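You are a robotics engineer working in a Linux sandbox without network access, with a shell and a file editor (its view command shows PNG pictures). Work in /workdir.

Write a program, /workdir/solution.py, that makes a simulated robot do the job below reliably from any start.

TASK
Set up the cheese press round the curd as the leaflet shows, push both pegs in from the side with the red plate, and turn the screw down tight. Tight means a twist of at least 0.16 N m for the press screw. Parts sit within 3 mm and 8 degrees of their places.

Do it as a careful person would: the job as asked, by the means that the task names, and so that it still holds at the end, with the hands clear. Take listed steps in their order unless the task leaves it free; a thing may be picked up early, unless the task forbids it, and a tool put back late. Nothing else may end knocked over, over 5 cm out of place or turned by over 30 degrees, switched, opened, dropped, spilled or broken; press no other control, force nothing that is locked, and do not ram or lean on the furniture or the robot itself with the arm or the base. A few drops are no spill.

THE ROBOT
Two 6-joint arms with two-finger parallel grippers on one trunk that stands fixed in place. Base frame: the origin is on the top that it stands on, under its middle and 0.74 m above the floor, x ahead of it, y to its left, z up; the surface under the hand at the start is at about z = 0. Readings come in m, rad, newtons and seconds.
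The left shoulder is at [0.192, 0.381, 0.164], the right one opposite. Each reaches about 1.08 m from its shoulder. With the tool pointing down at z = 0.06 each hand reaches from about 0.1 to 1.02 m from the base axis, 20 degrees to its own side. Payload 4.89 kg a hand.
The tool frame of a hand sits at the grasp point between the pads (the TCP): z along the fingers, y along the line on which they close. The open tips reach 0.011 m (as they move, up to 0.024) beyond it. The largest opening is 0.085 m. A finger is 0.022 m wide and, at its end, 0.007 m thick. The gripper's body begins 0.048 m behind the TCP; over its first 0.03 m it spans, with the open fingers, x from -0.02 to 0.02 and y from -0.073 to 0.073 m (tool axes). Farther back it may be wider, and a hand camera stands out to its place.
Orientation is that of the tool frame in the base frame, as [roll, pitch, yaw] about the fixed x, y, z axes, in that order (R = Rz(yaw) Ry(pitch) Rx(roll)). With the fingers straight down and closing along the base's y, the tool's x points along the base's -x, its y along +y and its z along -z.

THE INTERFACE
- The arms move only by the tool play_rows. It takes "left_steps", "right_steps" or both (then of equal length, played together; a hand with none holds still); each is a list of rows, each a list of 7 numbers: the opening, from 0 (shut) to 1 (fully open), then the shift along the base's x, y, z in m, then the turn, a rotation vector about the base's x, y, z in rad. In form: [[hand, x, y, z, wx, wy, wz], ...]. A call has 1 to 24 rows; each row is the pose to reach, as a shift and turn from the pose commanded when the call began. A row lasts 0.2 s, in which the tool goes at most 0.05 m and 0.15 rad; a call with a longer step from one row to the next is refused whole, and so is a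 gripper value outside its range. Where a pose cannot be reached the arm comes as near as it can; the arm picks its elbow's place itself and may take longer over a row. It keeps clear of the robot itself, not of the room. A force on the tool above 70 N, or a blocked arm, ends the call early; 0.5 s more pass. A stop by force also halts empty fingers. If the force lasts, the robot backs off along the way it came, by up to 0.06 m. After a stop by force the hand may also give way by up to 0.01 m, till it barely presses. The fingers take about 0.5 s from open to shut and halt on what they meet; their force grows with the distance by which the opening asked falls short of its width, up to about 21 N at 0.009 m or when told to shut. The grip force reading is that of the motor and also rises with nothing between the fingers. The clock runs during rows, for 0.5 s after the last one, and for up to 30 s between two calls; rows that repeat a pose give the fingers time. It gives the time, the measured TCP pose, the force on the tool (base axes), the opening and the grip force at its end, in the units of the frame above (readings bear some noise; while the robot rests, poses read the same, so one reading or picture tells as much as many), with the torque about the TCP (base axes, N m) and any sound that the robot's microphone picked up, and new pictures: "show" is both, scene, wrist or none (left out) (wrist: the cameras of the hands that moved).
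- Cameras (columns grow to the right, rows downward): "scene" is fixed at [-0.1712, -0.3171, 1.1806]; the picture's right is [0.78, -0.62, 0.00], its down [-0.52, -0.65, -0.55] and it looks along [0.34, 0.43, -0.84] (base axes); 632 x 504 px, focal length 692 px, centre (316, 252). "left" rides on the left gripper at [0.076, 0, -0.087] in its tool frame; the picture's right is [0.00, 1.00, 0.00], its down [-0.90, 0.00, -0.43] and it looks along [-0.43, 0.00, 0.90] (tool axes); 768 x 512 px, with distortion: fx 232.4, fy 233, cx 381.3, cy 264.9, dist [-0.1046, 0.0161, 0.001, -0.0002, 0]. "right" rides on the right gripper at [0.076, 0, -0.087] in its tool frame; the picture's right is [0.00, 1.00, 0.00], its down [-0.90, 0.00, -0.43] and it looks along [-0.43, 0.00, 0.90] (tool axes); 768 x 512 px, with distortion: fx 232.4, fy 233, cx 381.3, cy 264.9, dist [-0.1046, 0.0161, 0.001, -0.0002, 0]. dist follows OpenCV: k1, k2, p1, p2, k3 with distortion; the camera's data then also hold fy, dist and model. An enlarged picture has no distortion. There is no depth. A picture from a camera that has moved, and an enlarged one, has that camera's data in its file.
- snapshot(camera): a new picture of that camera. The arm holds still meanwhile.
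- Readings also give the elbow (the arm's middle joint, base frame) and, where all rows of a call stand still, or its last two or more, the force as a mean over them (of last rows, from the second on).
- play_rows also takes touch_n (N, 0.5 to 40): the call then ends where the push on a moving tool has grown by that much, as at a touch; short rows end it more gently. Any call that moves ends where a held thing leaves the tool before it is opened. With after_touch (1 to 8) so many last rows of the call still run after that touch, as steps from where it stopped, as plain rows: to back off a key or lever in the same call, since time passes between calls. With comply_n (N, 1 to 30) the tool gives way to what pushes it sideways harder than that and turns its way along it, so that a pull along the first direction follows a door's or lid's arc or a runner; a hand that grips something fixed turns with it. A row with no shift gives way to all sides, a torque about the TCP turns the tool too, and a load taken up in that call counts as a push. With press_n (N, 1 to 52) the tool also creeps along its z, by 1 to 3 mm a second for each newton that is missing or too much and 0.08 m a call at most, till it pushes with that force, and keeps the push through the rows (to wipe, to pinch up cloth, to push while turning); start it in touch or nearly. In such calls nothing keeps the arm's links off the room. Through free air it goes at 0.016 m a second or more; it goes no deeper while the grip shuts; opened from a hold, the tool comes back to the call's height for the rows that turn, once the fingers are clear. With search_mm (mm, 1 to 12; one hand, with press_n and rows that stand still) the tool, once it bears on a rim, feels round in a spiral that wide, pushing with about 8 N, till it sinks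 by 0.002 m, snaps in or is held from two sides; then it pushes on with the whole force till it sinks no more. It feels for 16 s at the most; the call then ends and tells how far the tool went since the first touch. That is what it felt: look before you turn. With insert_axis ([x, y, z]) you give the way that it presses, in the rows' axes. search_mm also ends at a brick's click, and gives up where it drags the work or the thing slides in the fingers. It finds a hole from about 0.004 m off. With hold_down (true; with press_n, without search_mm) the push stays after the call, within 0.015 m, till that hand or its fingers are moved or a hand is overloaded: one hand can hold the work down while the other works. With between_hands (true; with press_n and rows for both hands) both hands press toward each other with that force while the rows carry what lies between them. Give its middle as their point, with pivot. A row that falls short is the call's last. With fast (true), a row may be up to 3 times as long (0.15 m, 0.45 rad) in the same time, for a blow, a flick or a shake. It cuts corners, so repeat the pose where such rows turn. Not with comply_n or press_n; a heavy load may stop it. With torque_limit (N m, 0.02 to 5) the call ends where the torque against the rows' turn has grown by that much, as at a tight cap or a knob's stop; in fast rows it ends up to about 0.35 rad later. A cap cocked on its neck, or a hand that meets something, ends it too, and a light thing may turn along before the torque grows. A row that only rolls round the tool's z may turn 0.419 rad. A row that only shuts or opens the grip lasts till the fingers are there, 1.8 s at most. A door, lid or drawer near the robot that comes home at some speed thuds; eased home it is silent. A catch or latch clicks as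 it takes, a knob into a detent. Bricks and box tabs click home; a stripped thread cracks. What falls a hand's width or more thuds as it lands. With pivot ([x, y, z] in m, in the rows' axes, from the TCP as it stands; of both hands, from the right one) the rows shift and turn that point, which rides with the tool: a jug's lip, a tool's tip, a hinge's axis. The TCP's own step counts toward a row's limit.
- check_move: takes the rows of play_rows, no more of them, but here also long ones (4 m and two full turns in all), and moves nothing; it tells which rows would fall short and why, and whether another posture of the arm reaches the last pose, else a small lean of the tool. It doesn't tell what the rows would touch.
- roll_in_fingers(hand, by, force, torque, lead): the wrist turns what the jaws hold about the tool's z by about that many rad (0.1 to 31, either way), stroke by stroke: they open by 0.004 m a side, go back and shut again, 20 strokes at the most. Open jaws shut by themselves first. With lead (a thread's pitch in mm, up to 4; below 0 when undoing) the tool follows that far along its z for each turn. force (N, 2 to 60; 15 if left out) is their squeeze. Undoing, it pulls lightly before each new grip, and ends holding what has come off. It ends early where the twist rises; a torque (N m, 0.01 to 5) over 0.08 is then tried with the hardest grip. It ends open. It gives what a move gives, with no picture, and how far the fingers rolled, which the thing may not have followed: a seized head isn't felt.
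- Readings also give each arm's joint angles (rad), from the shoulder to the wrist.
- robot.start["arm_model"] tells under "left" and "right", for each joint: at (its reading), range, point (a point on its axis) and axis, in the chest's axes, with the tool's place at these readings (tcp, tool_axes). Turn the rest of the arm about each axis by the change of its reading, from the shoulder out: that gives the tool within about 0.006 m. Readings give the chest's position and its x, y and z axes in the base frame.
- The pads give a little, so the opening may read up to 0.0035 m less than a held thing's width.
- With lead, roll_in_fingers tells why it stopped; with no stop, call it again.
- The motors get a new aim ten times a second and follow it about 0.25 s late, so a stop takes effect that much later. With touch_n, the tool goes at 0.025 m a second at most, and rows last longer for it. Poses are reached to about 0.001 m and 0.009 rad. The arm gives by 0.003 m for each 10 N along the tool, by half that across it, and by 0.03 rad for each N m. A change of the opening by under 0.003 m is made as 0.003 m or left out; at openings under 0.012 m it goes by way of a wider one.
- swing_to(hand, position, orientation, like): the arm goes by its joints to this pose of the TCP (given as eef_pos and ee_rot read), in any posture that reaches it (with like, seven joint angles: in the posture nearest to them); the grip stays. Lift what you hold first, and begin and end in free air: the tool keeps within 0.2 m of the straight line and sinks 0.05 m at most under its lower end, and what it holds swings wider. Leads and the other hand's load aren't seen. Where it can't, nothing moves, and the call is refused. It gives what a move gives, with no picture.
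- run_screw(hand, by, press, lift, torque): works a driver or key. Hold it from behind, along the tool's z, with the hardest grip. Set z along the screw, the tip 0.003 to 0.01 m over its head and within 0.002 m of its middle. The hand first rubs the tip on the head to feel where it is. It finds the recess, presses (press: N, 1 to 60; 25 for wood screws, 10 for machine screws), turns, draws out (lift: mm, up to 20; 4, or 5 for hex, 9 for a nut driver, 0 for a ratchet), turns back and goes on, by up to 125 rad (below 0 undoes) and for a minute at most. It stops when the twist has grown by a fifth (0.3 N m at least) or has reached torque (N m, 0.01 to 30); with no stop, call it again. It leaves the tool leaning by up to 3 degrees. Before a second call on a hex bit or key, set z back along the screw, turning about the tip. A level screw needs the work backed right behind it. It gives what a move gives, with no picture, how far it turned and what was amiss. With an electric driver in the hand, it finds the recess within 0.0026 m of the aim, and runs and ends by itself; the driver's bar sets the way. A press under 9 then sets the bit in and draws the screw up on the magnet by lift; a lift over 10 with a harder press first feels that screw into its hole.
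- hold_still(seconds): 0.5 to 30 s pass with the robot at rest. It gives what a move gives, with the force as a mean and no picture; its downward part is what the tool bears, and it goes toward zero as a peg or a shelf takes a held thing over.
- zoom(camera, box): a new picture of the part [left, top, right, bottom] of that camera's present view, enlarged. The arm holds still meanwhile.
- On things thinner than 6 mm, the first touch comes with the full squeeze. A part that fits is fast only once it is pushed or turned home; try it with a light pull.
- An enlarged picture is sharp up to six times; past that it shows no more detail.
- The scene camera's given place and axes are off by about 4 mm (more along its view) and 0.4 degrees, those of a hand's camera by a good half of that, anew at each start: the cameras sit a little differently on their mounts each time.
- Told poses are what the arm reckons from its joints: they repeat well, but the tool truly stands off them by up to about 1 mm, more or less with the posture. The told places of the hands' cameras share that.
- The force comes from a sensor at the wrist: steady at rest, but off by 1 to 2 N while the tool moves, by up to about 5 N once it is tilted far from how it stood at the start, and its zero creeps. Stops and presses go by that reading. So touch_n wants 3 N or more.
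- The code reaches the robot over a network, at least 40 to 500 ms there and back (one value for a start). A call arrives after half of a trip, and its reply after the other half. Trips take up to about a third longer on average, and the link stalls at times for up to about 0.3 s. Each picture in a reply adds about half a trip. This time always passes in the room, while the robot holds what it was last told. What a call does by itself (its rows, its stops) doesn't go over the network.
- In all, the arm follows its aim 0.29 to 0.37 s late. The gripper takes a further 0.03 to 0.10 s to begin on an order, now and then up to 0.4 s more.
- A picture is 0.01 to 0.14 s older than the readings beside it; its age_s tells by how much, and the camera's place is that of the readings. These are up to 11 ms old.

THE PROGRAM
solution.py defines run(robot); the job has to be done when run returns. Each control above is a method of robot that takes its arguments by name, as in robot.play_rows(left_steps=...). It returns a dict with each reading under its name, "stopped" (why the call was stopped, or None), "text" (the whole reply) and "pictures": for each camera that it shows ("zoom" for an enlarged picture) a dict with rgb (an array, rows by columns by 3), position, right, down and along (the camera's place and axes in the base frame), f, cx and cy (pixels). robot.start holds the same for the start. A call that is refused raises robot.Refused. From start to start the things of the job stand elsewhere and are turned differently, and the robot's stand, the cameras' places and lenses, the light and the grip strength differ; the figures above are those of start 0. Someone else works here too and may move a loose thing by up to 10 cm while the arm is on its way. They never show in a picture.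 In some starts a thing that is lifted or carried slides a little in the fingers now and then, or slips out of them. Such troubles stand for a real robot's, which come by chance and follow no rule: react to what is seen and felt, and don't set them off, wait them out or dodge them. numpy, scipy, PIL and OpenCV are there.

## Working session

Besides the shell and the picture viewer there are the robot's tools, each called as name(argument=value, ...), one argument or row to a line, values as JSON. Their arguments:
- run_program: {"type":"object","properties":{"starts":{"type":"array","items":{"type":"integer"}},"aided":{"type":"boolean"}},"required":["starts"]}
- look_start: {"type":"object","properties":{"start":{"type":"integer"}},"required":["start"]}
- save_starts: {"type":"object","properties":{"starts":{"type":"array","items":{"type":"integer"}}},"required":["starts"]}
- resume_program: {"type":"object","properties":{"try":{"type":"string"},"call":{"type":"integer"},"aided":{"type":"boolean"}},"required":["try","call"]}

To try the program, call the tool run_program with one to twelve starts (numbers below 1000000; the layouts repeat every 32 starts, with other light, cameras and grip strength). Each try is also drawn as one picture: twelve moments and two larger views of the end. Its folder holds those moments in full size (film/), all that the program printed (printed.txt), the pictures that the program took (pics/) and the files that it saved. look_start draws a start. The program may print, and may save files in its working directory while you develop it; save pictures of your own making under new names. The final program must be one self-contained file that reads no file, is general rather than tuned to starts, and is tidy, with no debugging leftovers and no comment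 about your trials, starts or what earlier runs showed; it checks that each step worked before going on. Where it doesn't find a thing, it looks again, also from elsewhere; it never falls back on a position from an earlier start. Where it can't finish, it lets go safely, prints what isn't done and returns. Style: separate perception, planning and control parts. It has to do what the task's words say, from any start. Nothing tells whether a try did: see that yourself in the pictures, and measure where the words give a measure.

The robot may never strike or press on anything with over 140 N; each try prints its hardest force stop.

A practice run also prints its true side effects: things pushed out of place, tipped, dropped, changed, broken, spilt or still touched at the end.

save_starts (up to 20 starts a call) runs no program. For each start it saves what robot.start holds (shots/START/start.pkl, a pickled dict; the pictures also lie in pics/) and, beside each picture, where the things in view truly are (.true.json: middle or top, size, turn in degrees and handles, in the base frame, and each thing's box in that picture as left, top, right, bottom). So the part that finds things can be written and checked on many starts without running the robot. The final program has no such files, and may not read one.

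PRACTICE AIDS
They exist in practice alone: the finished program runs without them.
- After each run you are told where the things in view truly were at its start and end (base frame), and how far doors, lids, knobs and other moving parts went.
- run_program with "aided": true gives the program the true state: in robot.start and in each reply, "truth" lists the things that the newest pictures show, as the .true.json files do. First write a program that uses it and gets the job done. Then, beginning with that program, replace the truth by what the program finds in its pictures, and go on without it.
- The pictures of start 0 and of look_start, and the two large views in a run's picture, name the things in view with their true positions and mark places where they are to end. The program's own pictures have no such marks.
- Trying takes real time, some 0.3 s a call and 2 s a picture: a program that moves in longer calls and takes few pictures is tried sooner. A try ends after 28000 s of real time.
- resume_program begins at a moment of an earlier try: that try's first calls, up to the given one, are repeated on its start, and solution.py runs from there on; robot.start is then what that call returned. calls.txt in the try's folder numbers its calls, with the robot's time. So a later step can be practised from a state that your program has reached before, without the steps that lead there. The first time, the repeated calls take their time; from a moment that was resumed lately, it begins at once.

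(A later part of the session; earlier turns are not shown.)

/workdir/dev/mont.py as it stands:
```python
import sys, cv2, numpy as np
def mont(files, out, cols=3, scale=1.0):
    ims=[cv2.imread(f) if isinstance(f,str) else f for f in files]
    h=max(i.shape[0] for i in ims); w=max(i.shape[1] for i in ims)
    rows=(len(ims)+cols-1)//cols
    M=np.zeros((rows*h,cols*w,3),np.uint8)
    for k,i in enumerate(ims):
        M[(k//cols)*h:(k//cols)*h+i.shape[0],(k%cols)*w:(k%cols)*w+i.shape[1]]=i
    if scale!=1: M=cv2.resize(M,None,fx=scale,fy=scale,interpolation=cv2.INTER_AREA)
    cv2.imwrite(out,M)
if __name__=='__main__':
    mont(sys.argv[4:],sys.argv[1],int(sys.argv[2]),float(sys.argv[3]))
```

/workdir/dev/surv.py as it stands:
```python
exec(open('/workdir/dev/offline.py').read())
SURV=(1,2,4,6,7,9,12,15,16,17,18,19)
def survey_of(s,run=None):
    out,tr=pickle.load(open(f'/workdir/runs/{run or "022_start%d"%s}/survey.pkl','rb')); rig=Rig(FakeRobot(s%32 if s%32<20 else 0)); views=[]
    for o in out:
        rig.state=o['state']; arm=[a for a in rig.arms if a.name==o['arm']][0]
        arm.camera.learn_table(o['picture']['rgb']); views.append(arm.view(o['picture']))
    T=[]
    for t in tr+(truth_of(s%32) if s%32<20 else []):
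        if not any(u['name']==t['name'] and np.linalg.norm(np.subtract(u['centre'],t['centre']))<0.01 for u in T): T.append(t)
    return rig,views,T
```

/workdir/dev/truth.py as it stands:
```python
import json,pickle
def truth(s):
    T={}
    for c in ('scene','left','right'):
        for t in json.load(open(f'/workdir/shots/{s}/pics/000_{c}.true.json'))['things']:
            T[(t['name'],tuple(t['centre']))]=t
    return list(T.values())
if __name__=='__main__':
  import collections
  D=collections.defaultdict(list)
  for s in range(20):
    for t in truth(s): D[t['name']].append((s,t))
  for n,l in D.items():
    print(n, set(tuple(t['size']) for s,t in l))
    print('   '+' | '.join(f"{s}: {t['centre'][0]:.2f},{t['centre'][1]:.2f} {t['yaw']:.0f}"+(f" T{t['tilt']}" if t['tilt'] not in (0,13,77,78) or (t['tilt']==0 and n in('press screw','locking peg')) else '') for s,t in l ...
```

```bash
cd /workdir && cat src/60_arm.py src/54_grasps.py src/55_places.py; cat dev/t.py dev/sum.sh
```

```text
# ======================================================================================
# Control: the arms
# ======================================================================================


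class Trouble(Exception):
    """A step did not go as planned; `where` is the spot that wants a new look."""

    def __init__(self, what, where=None):
        super().__init__(what)
        self.where = where


class OutOfReach(Trouble):
    """The robot would not take an arm where it was asked to go."""


class Slipped(Trouble):
    """A part has left the hand."""


class Unfinished(Exception):
    """The job can't be brought to its end."""


class Arm:
    """One arm with its gripper and camera. `aim` is the pose that its last command leads to."""

    # Angles of the first joint that take the arm out of the other one's way, the best first.
    PARKING = (-1.0, -1.3, -0.7, -0.4, -0.1, 0.2, 0.6)
    PARKING_FAR_OUT = (-2.15, -1.9, -1.6, -1.3, 0.3, 0.6)

    def __init__(self, rig, name):
        self.rig, self.name = rig, name
        self.kinematics = Kinematics(rig.state["arm_model"][name], rig.state["chest position"])
        self.camera = Camera(rig.state["pictures"][name])
        self.aim, self.opening = self.tool, FULL_GAP
        self.load, self.first_hold = None, None
        self.planned_parking, self.missed = None, []

    def reading(self, what):
        return np.array(self.rig.state[f"{self.name}_{what}"], float)

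    @property
    def tool(self):
        return pose(Rotation.from_euler("xyz", self.reading("ee_rot")).as_matrix(), self.reading("eef_pos"))

    @property
    def joints(self):
        limits = self.kinematics.limits
        return np.clip(self.reading("joint angles")[Kinematics.JOINTS], limits[:, 0] + 1e-3, limits[:, 1] - 1e-3)

    @property
    def gap(self):
        return float(self.reading("finger_gap"))

    @property
    def other(self):
        return next(arm for arm in self.rig.arms if arm is not self)

    def capsules(self, q=None):
        """The links and the hand's bulk as capsules."""
        q = self.joints if q is None else q
        T = self.kinematics.forward(q)
        hand = [((0, 0, -0.15), (0, 0, -0.1), 0.043), ((0, -0.045, -0.07), (0, 0.045, -0.07), 0.03),
                ((0, -0.04, -0.01), (0, 0.04, -0.01), 0.03), ((-0.04, 0, -0.1), (0.085, 0, -0.1), 0.028)]
        rods = arm_capsules(self.kinematics, q) + [(apply(T, a), apply(T, b), r) for a, b, r in hand]
        return [Capsule(*rod, OTHER_BERTH) for rod in rods]

    def mover(self, gap, load, ignore=()):
        """This arm in the scene, with the other one where it stands or is about to be parked."""
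        return Mover(self.rig.scene, self.kinematics, gap, load, ignore, self.other.capsules(self.other.planned_parking))

    def play(self, poses, **options):
        """One call through these poses; gives why it stopped, or None."""
        rows = [[min(max(self.opening / FULL_GAP, 0.0), 1.0), *(T[:3, 3] - self.aim[:3, 3]), *rotvec_between(self.aim, T)]
                for T in poses]
        settles = len(poses) > 1 and poses[-1] is poses[-2] and distance(self.aim, poses[-1]) > 1.5 * MM
        stopped = self.rig.call("play_rows", **{f"{self.name}_steps": np.array(rows).tolist()}, **options)["stopped"]
        if not stopped and not close_to(self.tool, poses[-1], 0.012, 0.1):
            stopped = "fell short"
        self.aim = self.tool if stopped else blend(poses[-1], self.tool, 0.6 * settles)
        return stopped

    def follow(self, legs, speed=1.0, **options):
        """Goes along legs of closely spaced poses, pausing at their ends; tells whether a touch ended it."""
        rows, last = [], self.aim
        for leg in legs:
            poses = [T for A, B in zip([last] + list(leg), leg) for T in line(A, B, 0.005 * speed, 0.02 * speed)]
            for T, after in zip(poses, poses[1:]):
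                if (distance(last, after) > 0.044 * speed
                        or np.linalg.norm(rotvec_between(last, after)) > 0.135 * min(2 * speed, 1)):
                    rows.append(T)
                    last = T
            last = poses[-1]
            rows += [last, last]
        while rows:
            count = next(n for n in range(min(len(rows), 24), 0, -1)
                         if all(np.linalg.norm(rotvec_between(self.aim, T)) < 2.8 for T in rows[:n]))
            way, rows = [self.aim] + rows[:count], rows[count:]
            stopped = self.play(way[1:], **options)
            unsteady = stopped and "left the tool" in stopped
            if unsteady:
                self.grip(self.opening)
            if self.load and self.gap < 2 * MM:
                raise self.lost()
            if stopped and "as much as was asked" in stopped:
                return True
            if unsteady:
                raise Trouble(f"the {self.name} hand's grip was unsteady")
            if stopped:
                where = self.tool[:3, 3]
                self.retrace(way)
                if stopped == "fell short":
                    raise OutOfReach(f"the {self.name} arm could not go all the way")
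                raise Trouble(f"the {self.name} arm was stopped: {stopped}", where)
        return False

    def retrace(self, way):
        """Goes a few centimetres back along a way on which the arm was stopped."""
        way = way[:1] + [T for A, B in zip(way, way[1:]) for T in line(A, B, 0.01, 0.05)]
        reached = int(np.argmin([distance(T, self.aim) + 0.1 * np.linalg.norm(rotvec_between(T, self.aim)) for T in way]))
        back = way[max(reached - 5, 0):reached + 1][::-1]
        self.play((line(self.aim, back[0], 0.02, 0.1) + back[1:])[:24])

    def go(self, T, speed=1.0, **options):
        return self.follow([[T]], speed, **options)

    def lost(self):
        """Notes that the load has left the hand."""
        thing, where = self.load.thing, apply(self.tool @ self.load.T, self.load.thing.body.middle)
        thing.held, self.load = False, None
        return Slipped(f"the {thing.kind} slipped out of the {self.name} hand", where)

    def grip(self, opening):
        """Sets the opening and waits for the fingers; a soft thing that gives way may end a call early."""
        self.opening = opening
        for _ in range(3):
            if not self.play([self.aim] * 3):
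                break

    def route_to(self, T):
        q, mover = self.kinematics.solve(T), self.mover(self.gap, self.load)
        return mover.route(self.joints, q) if mover.room(q)[0] > -2 * MM else None

    def travel(self, T, speed=1.0):
        """Goes to a pose by a free route; tells whether it got there."""
        legs = self.route_to(T)
        if legs is not None:
            legs = [list(self.kinematics.chain(leg)["tool"][1:]) for leg in legs] or [[T]]
            with suppress(OutOfReach):
                self.follow(legs[:-1] + [legs[-1][:-1] + [T]], speed)
                return True
        return False

    def move_to(self, T, speed=1.0):
        if not self.travel(T, speed):
            raise OutOfReach(f"the {self.name} arm found no free route")

    @contextmanager
    def heading_for(self, T):
        """If within this the arm does not get where it should, the pose is noted as one to avoid."""
        try:
            yield
        except OutOfReach:
            self.missed.append(T)
            raise

    def withdraw(self):
        """Backs the hand out of a tight spot, the way that gains most room without touching anything."""
        ways = [Z, -self.aim[:3, 2]] + ([(self.aim @ self.load.T)[:3, 2]] if self.load and self.load.thing.kind == "peg" else [])
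        lines = slide(np.array([self.aim] * len(ways)), np.array(ways), np.linspace(0, STANDOFF, 11))
        rooms = self.mover(self.gap, self.load).room(self.kinematics.solve(lines.reshape(-1, 4, 4))).reshape(len(ways), -1)
        merit = np.where(np.cumprod(rooms > min(rooms[0, 0], 0) - 2.5 * MM, 1), np.minimum(rooms, 0.02), -1.0)
        merit += 0.05 * np.minimum(rooms.min(1, keepdims=True), 0)
        way, step = np.unravel_index(np.argmax(merit), merit.shape)
        if step:
            with suppress(OutOfReach):
                self.go(lines[way, step], 0.12, touch_n=10)

    def parking(self, pans=PARKING):
        """The best posture out of the way that this arm can get to."""
        mover = Mover(self.rig.scene, self.kinematics, self.gap, self.load)
        for pan, (far, high) in itertools.product(pans, ((0.33, 0.42), (0.2, 0.45))):
            q = self.kinematics.from_polar(np.array([[pan, far, high, 0, 0, 0]]))[0]
            if mover.room(q)[0] > SCANT and mover.route(self.joints, q, (SCANT,), thorough=False) is not None:
                return q
        return self.joints

    def park(self, q=None):
        """Makes way for the other arm; tells whether it could."""
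        q = self.parking() if q is None else q
        return np.abs(q - self.joints).max() < 0.03 or self.travel(self.kinematics.forward(q))

    def view(self, picture):
        screens = [(capsule, np.eye(4)) for capsule in self.rig.scene.stand]
        for arm in self.rig.arms:
            capsules = arm.capsules()
            screens += [(capsule, np.eye(4)) for capsule in (capsules[:4] if arm is self else capsules[:8] + capsules[10:])]
            screens.append((gripper_body(round(arm.gap / MM)), arm.tool))
        return View(picture, self.camera, self.tool @ CAMERA_MOUNT, {arm.name: arm.tool for arm in self.rig.arms}, screens)

    def look(self, points=None, margin=0.008):
        """A view from the hand's camera: enlarged round the points, or else of all that lies clear of the fingers."""
        if points is not None:
            points = np.vstack([points + s * margin * axis for axis in np.eye(3) for s in (-1, 1)])
            points = apply(inverse(self.tool @ CAMERA_MOUNT), points)
        picture = self.rig.robot.zoom(camera=self.name, box=self.camera.box_round(points))["pictures"]["zoom"]
        if points is None:
            self.camera.learn_table(picture["rgb"])
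        return self.view(picture)


class Rig:
    """The robot: its latest readings, both arms and the scene before it."""

    def __init__(self, robot):
        self.robot, self.state = robot, dict(robot.start)
        self.arms = [Arm(self, name) for name in ("left", "right")]
        self.scene = Scene([arm.kinematics.base for arm in self.arms])

    def call(self, control, **arguments):
        try:
            reply = getattr(self.robot, control)(**arguments)
        except self.robot.Refused as refusal:
            raise Trouble(f"a move was refused: {refusal}") from refusal
        self.state.update(reply)
        return reply

    @contextmanager
    def arms_parked(self, pans):
        """Within this, each arm is planned as if the other one had made way."""
        for arm, q in [(arm, arm.parking(pans)) for arm in self.arms]:
            arm.planned_parking = q
        try:
            yield
        finally:
            for arm in self.arms:
                arm.planned_parking = None
# ======================================================================================
# Planning: grasps
# ======================================================================================

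Grasp = namedtuple("Grasp", "T width gap cost")
Grasp.__doc__ = "The tool's pose in the part's frame, the width held, the gap on the way in, and a penalty."


def pinch(tip, approach, closing, width, cost):
    """Grasps with the finger tips at a point, with more or less play; lengths in millimetres."""
    T = frame(MM * np.asarray(tip, float) - finger_reach(width * MM) * approach, approach, np.cross(closing, approach))
    gaps = {min((width + 2 * play) * MM, FULL_GAP): extra for play, extra in ((2, 1.5), (3.5, 0.5), (9, 0.0))}
    return [Grasp(T, width * MM, gap, cost + extra) for gap, extra in gaps.items()]


def leaning(lowest, depth, width, tilts, closing=Y, up=Z, offset=0.0, cost=0.0):
    """Grasps across the line along `up`, leaning from it by the given degrees; the pads stay above `lowest`.

    A positive lean brings the camera's side of the hand down."""
    across, found = np.cross(closing, up), []
    for tilt in np.radians(tilts):
        approach = np.sin(tilt) * across - np.cos(tilt) * up
        tip = (offset + depth * np.sin(tilt)) * across + (lowest + 11 * abs(np.sin(tilt))) * up
        found += pinch(tip, approach, closing, width, cost + abs(tilt))
    return found


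def both_ways(grasps):
    return grasps + [grasp._replace(T=grasp.T @ turn(Z, np.pi)) for grasp in grasps]


def grasp_catalogue(kind):
    slight, wide = (0, -20, 20), (0, -20, 20, -45, 45, -65, 65)
    if kind == "dish":
        wall = unit([0, 7.6, 22])
        return both_ways([grasp for t in np.radians([0, -15, 15, -30, 30]) for grasp in pinch(
            np.array([0, 52.4, 11.5]) + 11 * abs(np.sin(t)) * wall, np.sin(t) * X - np.cos(t) * wall, np.cross(wall, X), 4.7, abs(t))])
    if kind == "drainer":
        return leaning(10, 4, 75.5, (0,)) + leaning(8.5, 4, 75.5, (-7, 7), cost=0.2) + leaning(7, 5, 75.5, (-15, 15, -30, 30), cost=0.6)
    if kind == "post":
        return [grasp for closing, tenon, shank in ((Y, 20, 30), (X, 18, 28)) for grasp in
                leaning(153, 18, tenon, slight + (-40, 40), closing)
                + leaning(104, 9, shank, (-45, 45, -60, 60, -80, 80), closing, cost=0.3)
                + leaning(76, 9, shank, (-60, 60, -80, 80), closing, cost=0.6)]
    if kind == "beam":
        return [grasp for lowest, offset in itertools.product((4, 13), (0, -35, 35)) for grasp in
                leaning(lowest, 8, 36, slight + (-40, 40), offset=offset, cost=abs(offset) / 70 + (lowest - 4) / 20)
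                ] + leaning(24.3, 0, 28, (0,), cost=3.0)
    if kind == "peg":
        heads = [grasp for tilt, offset in ((0, 57), (-20, 55.5), (-40, 52), (20, 57), (40, 55)) for grasp in
                 leaning(-5, 5, 15.6, (tilt,), X, Y, offset)]
        heads += leaning(-2, 5, 15.6, (0, -20), X, Y, 54, cost=1.5)
        heads += [grasp for offset in (30, 19) for grasp in leaning(-2.5, 3, 7.6, (0, -25, 25, -45, 45), X, Y, offset, cost=2.0)]
        return [g._replace(T=g.T @ turn(Z, np.pi)) for g in heads] + [g._replace(cost=g.cost + 0.8) for g in heads]
    if kind == "screw":
        return [grasp for tilt, cost in ((0, 0), (45, 0), (30, 0.3), (60, 0.2), (75, 0.4), (-75, 0.8))
                for approach in [np.sin(np.radians(tilt)) * X - np.cos(np.radians(tilt)) * Z]
                for grasp in pinch(80 * Z + 8 * approach, approach, Y, 51.8, cost)] + both_ways(
                    pinch([7, 0, 50], X, Y, 11.8, 1.0) + pinch([5, 0, 33], X, Y, 11.8, 1.4)
                    + pinch([-12, 0, 79.6], X, Z, 17, 2.0))
    if kind == "curd":
        return [grasp for tilt in (0, -6, 6, -12, 12, -30) for grasp in leaning(15.5, 4, 56, (tilt,), cost=abs(tilt) / 10)]
    lowest, depth, width = {"hoop": (24, 12, 66.8), "follower": (13, 8, 22), "block": (5, 8, 39.6)}[kind]
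    return leaning(lowest, depth, width, wide)


@lru_cache(None)
def grasps_for(kind):
    """The grasps in which nothing of the hand but its fingers touches the part, the plainest first."""
    def fits(grasp):
        spheres = hand_spheres(round(grasp.width / MM))
        spheres = spheres[spheres[:, 4] > 2 * MM]
        return (BODIES[kind].depth(apply(grasp.T, spheres[:, :3])) > spheres[:, 3] + 1.5 * MM).all()

    return sorted(filter(fits, grasp_catalogue(kind)), key=lambda grasp: grasp.cost)
# ======================================================================================
# Planning: where the parts belong
# ======================================================================================

Place = namedtuple("Place", "T way entry side")
Place.__doc__ = "A part's goal pose, and the way it moves into it and from how far; `side` is None for a spot on the table."

Fit = namedtuple("Fit", "entry play slack pushes")
Fit.__doc__ = """How a part goes in: its travel (mm), the room for opening the fingers (mm), how far short of home it
may be let go (mm), and the pushes to try on it (N)."""

FITS = {"dish": Fit(10, 3.7, 2, (4,)), "drainer": Fit(10, 1.7, 2, (4, 7)), "curd": Fit(18, 4, 3, ()),
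        "hoop": Fit(41, 4, 2, (4, 7)), "follower": Fit(21, 4, 2.5, (4,)), "block": Fit(17, 4, 2.5, (4, 7)),
        "post": Fit(29, 8, 2, (4, 9, 16)), "beam": Fit(53, 6, 2, (4, 8, 14)), "peg": Fit(42, 4, 22, (5,)),
        "screw": Fit(50, 4, 24, (4, 8))}

# For each part on the press's axis: the part that centres it, and its height over that part in millimetres.
STACK = {"dish": ("base", 36), "drainer": ("dish", 3.8), "curd": ("drainer", 5), "hoop": ("drainer", 5),
         "follower": ("hoop", 36), "block": ("follower", 21.3), "screw": ("beam", -16.3)}


def supports_of(scene, kind, side):
    """The parts besides the base that settle where a part has to go."""
    if kind == "peg":
        return [scene.fitted("post", side), scene.fitted("beam")]
    return [] if kind in ("dish", "post", "beam") else [scene.fitted(STACK[kind][0])]


def place_of(scene, kind, side=0):
    """Where a part belongs in the press as it stands."""
    base, supports, way = scene.base.T, supports_of(scene, kind, side), -Z
    if kind == "post":
        T = base @ shift(side * POST_SPAN, 0, BASE_TOP - POST_FOOT)
    elif kind == "beam":
        T = base @ shift((BASE_TOP - POST_FOOT + POST_SHOULDER) * Z)
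    elif kind == "peg":
        post, beam = supports
        hole, way = apply(post.T, POST_HOLE * Z), unit(beam.T[:3, 1] * [1, 1, 0])
        to_beam_side = (apply(beam.T, [side * POST_SPAN, -BEAM_SIDE, 0]) - hole) @ way
        T = frame(hole + (to_beam_side + PEG_SHAFT) * way, -way, base[:3, 0])
    else:
        T = frame(apply(supports[0].T if supports else base, STACK[kind][1] * MM * Z), Z, base[:3, 0])
    return Place(T, way, FITS[kind].entry * MM, side)


def turned_like(place, kind, T):
    """A place in which the part is turned as much like the pose T as its symmetry allows."""
    P = max(place.T @ symmetries(kind), key=lambda P: np.sum(P[:3, :3] * T[:3, :3]))
    return place._replace(T=P if kind in FOLDS else frame(P[:3, 3], P[:3, 2], T[:3, 0]))


def open_places(scene, kind):
    return [place_of(scene, kind, side) for side in ((-1, 1) if KIT.count(kind) > 1 else (0,)) if not scene.fitted(kind, side)]


def next_kind(scene):
    """The kind of part that the leaflet calls for next, or None once all are in."""
    return next((kind for kind in KIT[1:] if not all(part.fitted for part in scene.of_kind(kind))), None)


def misfit(kind, T, place):
    """How a part at the pose T stands off a place: short of home along the way in, across that way, and in angle."""
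    middle = BODIES[kind].middle
    offset = apply(place.T, middle) - apply(T, middle)
    short = offset @ place.way
    axes = (2, 0) if kind in FOLDS else (2,)
    angle = max(angle_between(T[:3, a] * (np.sign(T[:3, a] @ place.T[:3, a]) if a == 0 or kind in REVERSIBLE else 1),
                              place.T[:3, a]) for a in axes)
    return short, np.linalg.norm(offset - short * place.way), angle


def seat(scene, part):
    """Books a part as fitted if it sits in one of its open places; tells whether it does."""
    kind = part.kind
    for place in open_places(scene, kind):
        short, across, angle = misfit(kind, part.T, place)
        if (-(0.014 if kind == "screw" else 6 * MM) < short < (FITS[kind].slack + 0.5) * MM
                and across < (1.6 * MM if kind in ("dish", "curd") else 2.5 * MM) and angle < np.radians(6)):
            if kind not in ("peg", "screw"):
                aside = (part.middle - apply(place.T, part.body.middle)) * [1, 1, 0]
                part.T = shift(aside * (kind in STACK)) @ place.T
            part.fitted, part.side = True, place.side
            return True
    return False


def table_places(scene, thing, near):
    """Places on the bare table where a thing could be set down, the roomiest and nearest first."""
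    spots = np.array(list(itertools.product(np.arange(0.1, 0.52, 0.02), np.arange(-0.5, scene.left_edge - 0.08, 0.02), [0.01])))
    room = np.min([scene.distance(spots, 0.25, [thing])] + [capsule.depth(spots) - 0.03 for capsule in scene.stand], 0)
    merit = np.minimum(room, thing.body.radius + 0.06) - 0.1 * np.linalg.norm(spots - near * [1, 1, 0], axis=1)
    merit -= np.maximum(0.29 - np.min([np.linalg.norm((spots - base)[:, :2], axis=1) for base in scene.bases], 0), 0)
    for _ in range(6):
        spot = spots[np.argmax(merit)]
        merit[np.linalg.norm(spots - spot, axis=1) < 0.09] = -1
        for rest in rests_of(thing.kind)[:-1 if thing.kind == "peg" else None]:
            if thing.kind in ("peg", "screw") and rest[2, 2] > 0.99:
                continue
            for yaw in np.arange(1 if abs(rest[2, 2]) > 0.99 and thing.kind not in FOLDS else 8) * 3 * np.pi / 4:
                T = shift(*spot[:2], 0) @ turn(Z, yaw) @ rest
                if scene.distance(apply(T, skin_of(thing.kind)[0][::5]), 0.03, [thing]).min() > 0.015:
                    yield Place(T, -Z, 0.008, None)
exec(open('/workdir/dev/surv.py').read())
W=[ALL[n] for n in ALL]+['post','peg','leaflet']
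LO,HI=np.array([-0.08,-1.0]),np.array([0.74,0.85])
for s in map(int,sys.argv[1:]):
    LOG=[]; DETAIL=[]
    rig,views,tr=survey_of(s); t0=time.time()
    def near(x): return min([(np.linalg.norm((apply(x.T,BODIES[x.kind].middle)-t['centre'])[:2])*1000,t.get('yaw',0),t.get('tilt',0)) for t in tr if ALL.get(t['name'])==x.kind]+[(999,0,0)])
    err=lambda x:near(x)[0]
    found=find_things(views,['base','hoop','dish','drainer','holder','saucer'],[],LO,HI,0.58); t1=time.time()
    found=calibrate_on(found,views); t2=time.time()
    LOG=[]; DETAIL=[]
    for least,kinds in ((0.55,['leaflet','beam','base']),(0.65,W),(0.52,W)):
        found+=find_things(views,[k for k in (Counter(W)-Counter(x.kind for x in found)).elements() if k in kinds],found,LO,HI,least)
    print('==',s,'  %.0f %.0f %.0f s'%(t1-t0,t2-t1,time.time()-t2),len(DETAIL),'missing',dict(Counter(W)-Counter(x.kind for x in found)))
    def f(x): return f"{x.kind} {x.score:.2f}/{err(x):.0f}"+(f" dyaw {(np.degrees(np.arctan2(x.T[1,0],x.T[0,0]))-near(x)[1]+180)%360-180:.0f} T{np.degrees(np.arccos(x.T[2,2])):.0f}:{near(x)[2]}" if x.kind in('post','base') else '')
    print('  found',*[f(x) for x in found if x.kind in('post','base','leaflet') or x.score<0.7 or 8<err(x)<999],sep=' | ')
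    print('  false',*{f(x)+str(np.round(x.T[:2,3],2)) for x in LOG if 12<err(x)<999 and x.score>0.5 and not any(x is y for y in found)},sep=' | ')
    print('  weak',*{f(x) for x in LOG if err(x)<12 and not any(y.kind==x.kind and distance(y.T@shift(BODIES[x.kind].middle),x.T@shift(BODIES[x.kind].middle))<0.02 for y in found)},sep=' | ')
    pickle.dump(([tuple(x) for x in found],[a.camera.correction for a in rig.arms]),open(f'/workdir/viz/found{s}.pkl','wb'))
#!/bin/bash
# summary of a batch: dev/sum.sh 029
for d in /workdir/runs/$1_start*; do
  echo "## $(basename $d): $(tail -1 $d/log.txt | cut -c1-40) :: $(tail -1 $d/printed.txt | cut -c1-90)"
  grep -a "TROUBLE\|STOP\|SHORT\|SOUND\|search_table\|set_aside\|side None\|Traceback" $d/log.txt | grep -av "torque\|twist" | cut -c1-${2:-130}
done
```

```bash
cd /workdir && cat src/20_solids.py; cat dev/surv.py dev/offline.py
```

```text
# ======================================================================================
# Solids: the shapes that parts and grippers are modelled from
# ======================================================================================

Ridges = namedtuple("Ridges", "point tangent normal1 normal2 radius")
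Outline = namedtuple("Outline", "point tangent normal weight")


def join(items):
    return type(items[0])(*[np.concatenate(field) for field in zip(*items)])


def spread(length, spacing, least=2):
    """Fractions spread evenly over a length."""
    n = max(least, int(round(length / spacing)))
    return (np.arange(n) + 0.5) / n


def straight_ridge(a, b, normal1, normal2, radius, spacing):
    a, b = np.asarray(a, float), np.asarray(b, float)
    t = 0.06 + 0.88 * spread(np.linalg.norm(b - a), spacing, 4)[:, None]
    same = np.ones_like(t)
    return Ridges(a + t * (b - a), same * unit(b - a), same * normal1, same * normal2, same[:, 0] * radius)


class Solid:
    """A shape in its own frame, which stands at `place` in the frame of its body."""

    def __init__(self, colour, place, low, high):
        self.colour = colour
        self.place = np.eye(4) if place is None else place
        self.unplace = inverse(self.place)
        self.low, self.high = np.asarray(low, float), np.asarray(high, float)

    def depth(self, points):
        """Signed distance from the surface, negative inside."""
        return self.local_depth(apply(self.unplace, points))

    def placed(self, ridges):
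        R = self.place[:3, :3].T
        return Ridges(apply(self.place, ridges.point), ridges.tangent @ R, ridges.normal1 @ R,
                      ridges.normal2 @ R, ridges.radius)

    def corners(self):
        return apply(self.place, list(itertools.product(*zip(self.low, self.high))))

    @cached_property
    def hull(self):
        """Points whose convex hull is about that of the solid."""
        return np.vstack([self.ridges(0.008).point, self.corners() if isinstance(self, Block) else np.zeros((0, 3))])

    def limbs(self, eye, spacing):
        """Where a curved surface turns away from the eye."""
        return []


class Block(Solid):
    """A box with rounded edges, or with a bevel (inset, height) round its top."""

    def __init__(self, low, high, colour="black", radius=0.0, bevel=None, place=None):
        super().__init__(colour, place, low, high)
        self.middle, self.half = (self.low + self.high) / 2, (self.high - self.low) / 2
        self.radius, self.bevel = radius, bevel

    def local_depth(self, points):
        q = np.abs(points - self.middle) - self.half + self.radius
        outside = np.maximum(q, 0)
        d = (np.sqrt(np.einsum("...i,...i", outside, outside)) - self.radius
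             + np.minimum(np.maximum(np.maximum(q[..., 0], q[..., 1]), q[..., 2]), 0))
        if self.bevel:
            nz, nr = unit(self.bevel)
            side = np.maximum(q[..., 0], q[..., 1]) - self.radius
            d = np.maximum(d, nr * side + nz * (points[..., 2] - self.high[2] + self.bevel[1]))
        return d

    def ridges(self, spacing):
        found = []
        axes = np.eye(3)
        for i, s, t in itertools.product(range(3), (-1, 1), (-1, 1)):
            j, k = (i + 1) % 3, (i + 2) % 3
            n1, n2 = s * axes[j], t * axes[k]
            centre = self.middle + (n1 + n2) * (self.half - self.radius)
            reach = axes[i] * (self.half - self.radius)
            if self.bevel and (n1 + n2)[2] > 0:
                side = n1 + n2 - Z
                slope = unit(side * self.bevel[1] + Z * self.bevel[0])
                foot, brim = centre - Z * self.bevel[1], centre - side * self.bevel[0]
                short = reach - axes[i] * self.bevel[0]
                found += [straight_ridge(foot - reach, foot + reach, side, slope, 0, spacing),
                          straight_ridge(brim - short, brim + short, slope, Z, 0, spacing)]
            else:
                found.append(straight_ridge(centre - reach, centre + reach, n1, n2, self.radius, spacing))
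        return self.placed(join(found))

    def skin(self, spacing):
        points, normals = [], []
        for i, s in itertools.product(range(3), (-1, 1)):
            ticks = [self.low[a] + 2 * self.half[a] * spread(2 * self.half[a], spacing) for a in range(3)]
            ticks[i] = [self.middle[i] + s * self.half[i]]
            points.append(np.array(list(itertools.product(*ticks))))
            normals.append(np.tile(s * np.eye(3)[i], (len(points[-1]), 1)))
        return apply(self.place, np.vstack(points)), np.vstack(normals) @ self.place[:3, :3].T


class Lathe(Solid):
    """A solid of revolution about z. Its profile is a counter-clockwise loop of (r, z[, rounding])."""

    def __init__(self, profile, colour=None, place=None):
        self.start = np.array([v[:2] for v in profile], float)
        self.rounding = np.array([v[2] if len(v) > 2 else 0.0 for v in profile])
        self.step = np.roll(self.start, -1, 0) - self.start
        self.normal = unit(self.step[:, ::-1] * [1, -1])
        self.faces = np.flatnonzero(2 * self.start[:, 0] + self.step[:, 0] > 0)
        r = self.start[:, 0].max()
        super().__init__(colour, place, (-r, -r, self.start[:, 1].min()), (r, r, self.start[:, 1].max()))

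    def rounded(self, i):
        """The centre of the rounding at a vertex, and the normals of the faces that meet there."""
        n1, n2 = self.normal[i - 1], self.normal[i]
        return self.start[i] - self.rounding[i] * (n1 + n2) / (1 + n1 @ n2), n1, n2

    @cached_property
    def section(self):
        """The profile with its roundings cut off, as rows of (r, z, step in r, step in z)."""
        points = []
        for i, radius in enumerate(self.rounding):
            centre, n1, n2 = self.rounded(i)
            points += [centre + radius * unit(n) for n in (n1, n1 + n2, n2)] if radius else [centre]
        rows = np.hstack([points, np.roll(points, -1, 0) - points])
        return rows[2 * rows[:, 0] + rows[:, 2] > 0]

    def local_depth(self, points):
        r, z = np.hypot(points[..., 0], points[..., 1]), points[..., 2]
        nearest = np.full(r.shape, np.inf)
        inside = np.zeros(r.shape, bool)
        for r0, z0, dr, dz in self.section:
            pr, pz = r - r0, z - z0
            t = np.clip((pr * dr + pz * dz) / (dr * dr + dz * dz), 0, 1)
            nearest = np.minimum(nearest, (pr - t * dr) ** 2 + (pz - t * dz) ** 2)
            if dz:
                inside ^= ((pz < 0) != (pz < dz)) & (pr < pz * dr / dz)
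        return np.where(inside, -1, 1) * np.sqrt(nearest)

    @staticmethod
    def revolve(rz, angles):
        rz = np.broadcast_to(rz, (len(angles), 2))
        return np.column_stack([rz[:, 0] * np.cos(angles), rz[:, 0] * np.sin(angles), rz[:, 1]])

    def ridges(self, spacing):
        found = []
        for i in np.flatnonzero(self.start[:, 0] > 0):
            centre, n1, n2 = self.rounded(i)
            a = 2 * np.pi * spread(2 * np.pi * self.start[i, 0], spacing, 16)
            found.append(Ridges(self.revolve(centre, a), self.revolve((1, 0), a + np.pi / 2), self.revolve(n1, a),
                                self.revolve(n2, a), np.full(len(a), self.rounding[i])))
        return self.placed(join(found))

    def limbs(self, eye, spacing):
        eye = apply(self.unplace, eye)
        R = self.place[:3, :3].T
        found = []
        for i in self.faces:
            (r, z), (nr, nz), length = self.start[i], self.normal[i], np.linalg.norm(self.step[i])
            cosine = (nr * r - nz * (eye[2] - z)) / (nr * np.hypot(eye[0], eye[1]) + 1e-12)
            if nr > 0.3 and abs(cosine) < 0.95 and length > 3 * MM:
                rz = self.start[i] + (0.1 + 0.8 * spread(length, spacing / 2)[:, None]) * self.step[i]
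                for sign in (-1, 1):
                    a = np.full(len(rz), np.arctan2(eye[1], eye[0]) + sign * np.arccos(cosine))
                    found.append(Outline(apply(self.place, self.revolve(rz, a)),
                                         self.revolve(unit(self.step[i]), a) @ R,
                                         self.revolve(self.normal[i], a) @ R, np.ones(len(a))))
        return found

    def skin(self, spacing):
        points, normals = [], []
        for i in self.faces:
            for k, t in enumerate(spread(np.linalg.norm(self.step[i]), spacing, 1)):
                rz = self.start[i] + t * self.step[i]
                a = 2 * np.pi * spread(2 * np.pi * rz[0], spacing, 6) + k + i
                points.append(self.revolve(rz, a))
                normals.append(self.revolve(self.normal[i], a))
        return apply(self.place, np.vstack(points)), np.vstack(normals) @ self.place[:3, :3].T


class Star(Lathe):
    """A disc with rounded edges whose rim waves in and out by `wave`; it is solid out to the lobes' tips."""

    def __init__(self, radius, low, high, rounding, lobes, wave, colour):
        super().__init__([(0, low), (radius, low, rounding), (radius, high, rounding), (0, high)], colour)
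        self.lobes, self.wave = lobes, wave

    def inset(self, points):
        """How far the rim lies inside the circle of the tips, in the direction of points."""
        return self.wave * (1 - np.cos(self.lobes * np.arctan2(points[..., 1], points[..., 0])))

    def local_depth(self, points):
        return super().local_depth(points + self.inset(points)[..., None] * unit(points * [1, 1, 0]))

    def rim(self, angles):
        """Points of the rim at z = 0, and its outward normals there."""
        out = self.revolve((1, 0), angles)
        radius = (self.high[0] - self.inset(out))[:, None]
        return radius * out, unit(radius * out + self.wave * self.lobes * np.sin(self.lobes * angles)[:, None] * np.cross(Z, out))

    def ridges(self, spacing):
        r = super().ridges(spacing)
        rim, side = self.rim(np.arctan2(r.point[:, 1], r.point[:, 0]))
        normals = [np.where(np.abs(n[:, 2:]) > 0.5, n, side) for n in (r.normal1, r.normal2)]
        return Ridges(rim + r.point * Z - r.radius[:, None] * side, np.cross(Z, side), *normals, r.radius)

    def limbs(self, eye, spacing):
        rim, side = self.rim(2 * np.pi * spread(360, 1))
        facing = np.sum(side * (eye - rim), 1) > 0
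        low, high = self.low[2] + self.rounding.max(), self.high[2] - self.rounding.max()
        rise = (low + (high - low) * spread(high - low, spacing / 2))[:, None] * Z
        return [Outline(rim[i] + rise, Z + 0 * rise, side[i] + 0 * rise, np.ones(len(rise)))
                for i in np.flatnonzero((facing != np.roll(facing, 1)) & (self.inset(rim) < self.wave))]


class Body:
    """Solids joined together, less the holes cut from them; solids without a colour are not looked for."""

    def __init__(self, solids, holes=(), spacing=3 * MM):
        self.solids, self.holes, self.spacing = list(solids), list(holes), spacing
        corners = np.vstack([s.corners() for s in self.solids])
        self.low, self.high = corners.min(0), corners.max(0)
        self.middle = (self.low + self.high) / 2
        self.radius = np.linalg.norm(self.high - self.middle)

    def depth(self, points, within=np.inf):
        """Signed distance of points; beyond `within` it is only a lower bound."""
        points = np.asarray(points)
        gap = np.maximum(np.abs(points - self.middle) - (self.high - self.middle), 0)
        d = np.sqrt(np.einsum("...i,...i", gap, gap))
        near = d <= within
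        if near.any():
            p = points[near]
            exact = np.min([s.depth(p) for s in self.solids], axis=0)
            for hole in self.holes:
                exact = np.maximum(exact, -hole.depth(p))
            d[near] = exact
        return d

    @cached_property
    def ridges(self):
        found = [s.ridges(self.spacing) for s in self.solids if s.colour]
        for hole in self.holes:
            rim = hole.ridges(self.spacing / 2)
            mouth = np.abs(np.min([s.depth(rim.point) for s in self.solids], axis=0)) < 0.2 * MM
            rim = Ridges(*[field[mouth] for field in rim])
            opens1 = (np.min([s.depth(rim.point + MM * rim.normal1) for s in self.solids], axis=0) > 0.5 * MM)[:, None]
            found.append(rim._replace(normal1=np.where(opens1, rim.normal1, -rim.normal1),
                                      normal2=np.where(opens1, -rim.normal2, rim.normal2)))
        return join(found)

    def outline(self, eye):
        """The edges that may show to an eye at this place, hidden or not."""
        r = self.ridges
        sight = unit(eye - r.point)
        facing1, facing2 = np.sum(r.normal1 * sight, 1) > 0, np.sum(r.normal2 * sight, 1) > 0
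        crest = unit(r.normal1 + r.normal2)
        across = unit(np.cross(r.tangent, sight))
        across *= np.sign(np.sum(across * crest, 1))[:, None]
        contour = facing1 != facing2
        normal = np.where(contour[:, None], across, crest)
        weight = np.where(contour, 1.0, np.where(r.radius > 0, 0.05, 0.6))
        keep = facing1 | facing2
        found = Outline((r.point + r.radius[:, None] * normal)[keep], r.tangent[keep], normal[keep], weight[keep])
        return join([found] + [limb for s in self.solids for limb in s.limbs(eye, self.spacing)])

    def skin(self, spacing):
        """Points on the outside, with their normals and colours."""
        points, normals, colours = [], [], []
        for s in self.solids:
            p, n = s.skin(spacing)
            outside = (self.depth(p + 0.6 * MM * n) > 0.3 * MM) & (self.depth(p) < 1.2 * MM)
            points.append(p[outside])
            normals.append(n[outside])
            colours += [s.colour] * int(outside.sum())
        return np.vstack(points), np.vstack(normals), np.array(colours, object)


def hidden(points, eye, things):
    """Which points are screened from the eye by one of the (body, pose) things."""
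    reach = np.linalg.norm(eye - points, axis=1)
    sight = (eye - points) / reach[:, None]
    steps = np.concatenate([0.5 * MM * 1.15 ** np.arange(28), np.arange(0.025, 0.2, 0.004), np.arange(0.2, 0.7, 0.012)])
    slack = np.minimum(0.015 * steps, MM) - 0.1 * MM
    screened = np.zeros(len(points), bool)
    for body, T in things:
        to_middle = apply(T, body.middle) - points
        along = np.clip(np.sum(to_middle * sight, 1), 0, reach)
        rays = np.flatnonzero(~screened & (np.linalg.norm(to_middle - along[:, None] * sight, axis=1) < body.radius))
        ray, step = np.nonzero((np.abs(steps - along[rays, None]) < body.radius) & (steps < reach[rays, None] - 0.015))
        ray = rays[ray]
        samples = apply(inverse(T), points[ray] + steps[step, None] * sight[ray])
        screened[ray[body.depth(samples, MM) < slack[step]]] = True
    return screened
exec(open('/workdir/dev/offline.py').read())
SURV=(1,2,4,6,7,9,12,15,16,17,18,19)
def survey_of(s,run=None):
    out,tr=pickle.load(open(f'/workdir/runs/{run or "022_start%d"%s}/survey.pkl','rb')); rig=Rig(FakeRobot(s%32 if s%32<20 else 0)); views=[]
    for o in out:
        rig.state=o['state']; arm=[a for a in rig.arms if a.name==o['arm']][0]
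        arm.camera.learn_table(o['picture']['rgb']); views.append(arm.view(o['picture']))
    T=[]
    for t in tr+(truth_of(s%32) if s%32<20 else []):
        if not any(u['name']==t['name'] and np.linalg.norm(np.subtract(u['centre'],t['centre']))<0.01 for u in T): T.append(t)
    return rig,views,T
import sys,pickle,collections,time,types,os; sys.path.insert(0,'/workdir/dev')
from load import load; load(globals())
exec(open('/workdir/dev/devkit.py').read())
from mont import mont
from truth import truth as truth_of
class FakeRobot:
    class Refused(Exception): pass
    def __init__(self,s): self.start=pickle.load(open(f'/workdir/shots/{s}/start.pkl','rb'))
    def zoom(self,camera,box): return dict(pictures=dict(zoom=dict(rgb=self.start['pictures'][camera]['rgb'],f=194.6,cx=381.15,cy=265.4)))
def rig_of(s):
    rig=Rig(FakeRobot(s)); S=rig.scene
    if os.path.exists(f'/workdir/viz/found{s}.pkl'):
        for kind,T,sc in pickle.load(open(f'/workdir/viz/found{s}.pkl','rb'))[0]:
            next(t for t in S.parts+S.bystanders if t.kind==kind and t.T is None).T=T
    fill_from_truth(S,truth_of(s)); return rig
```

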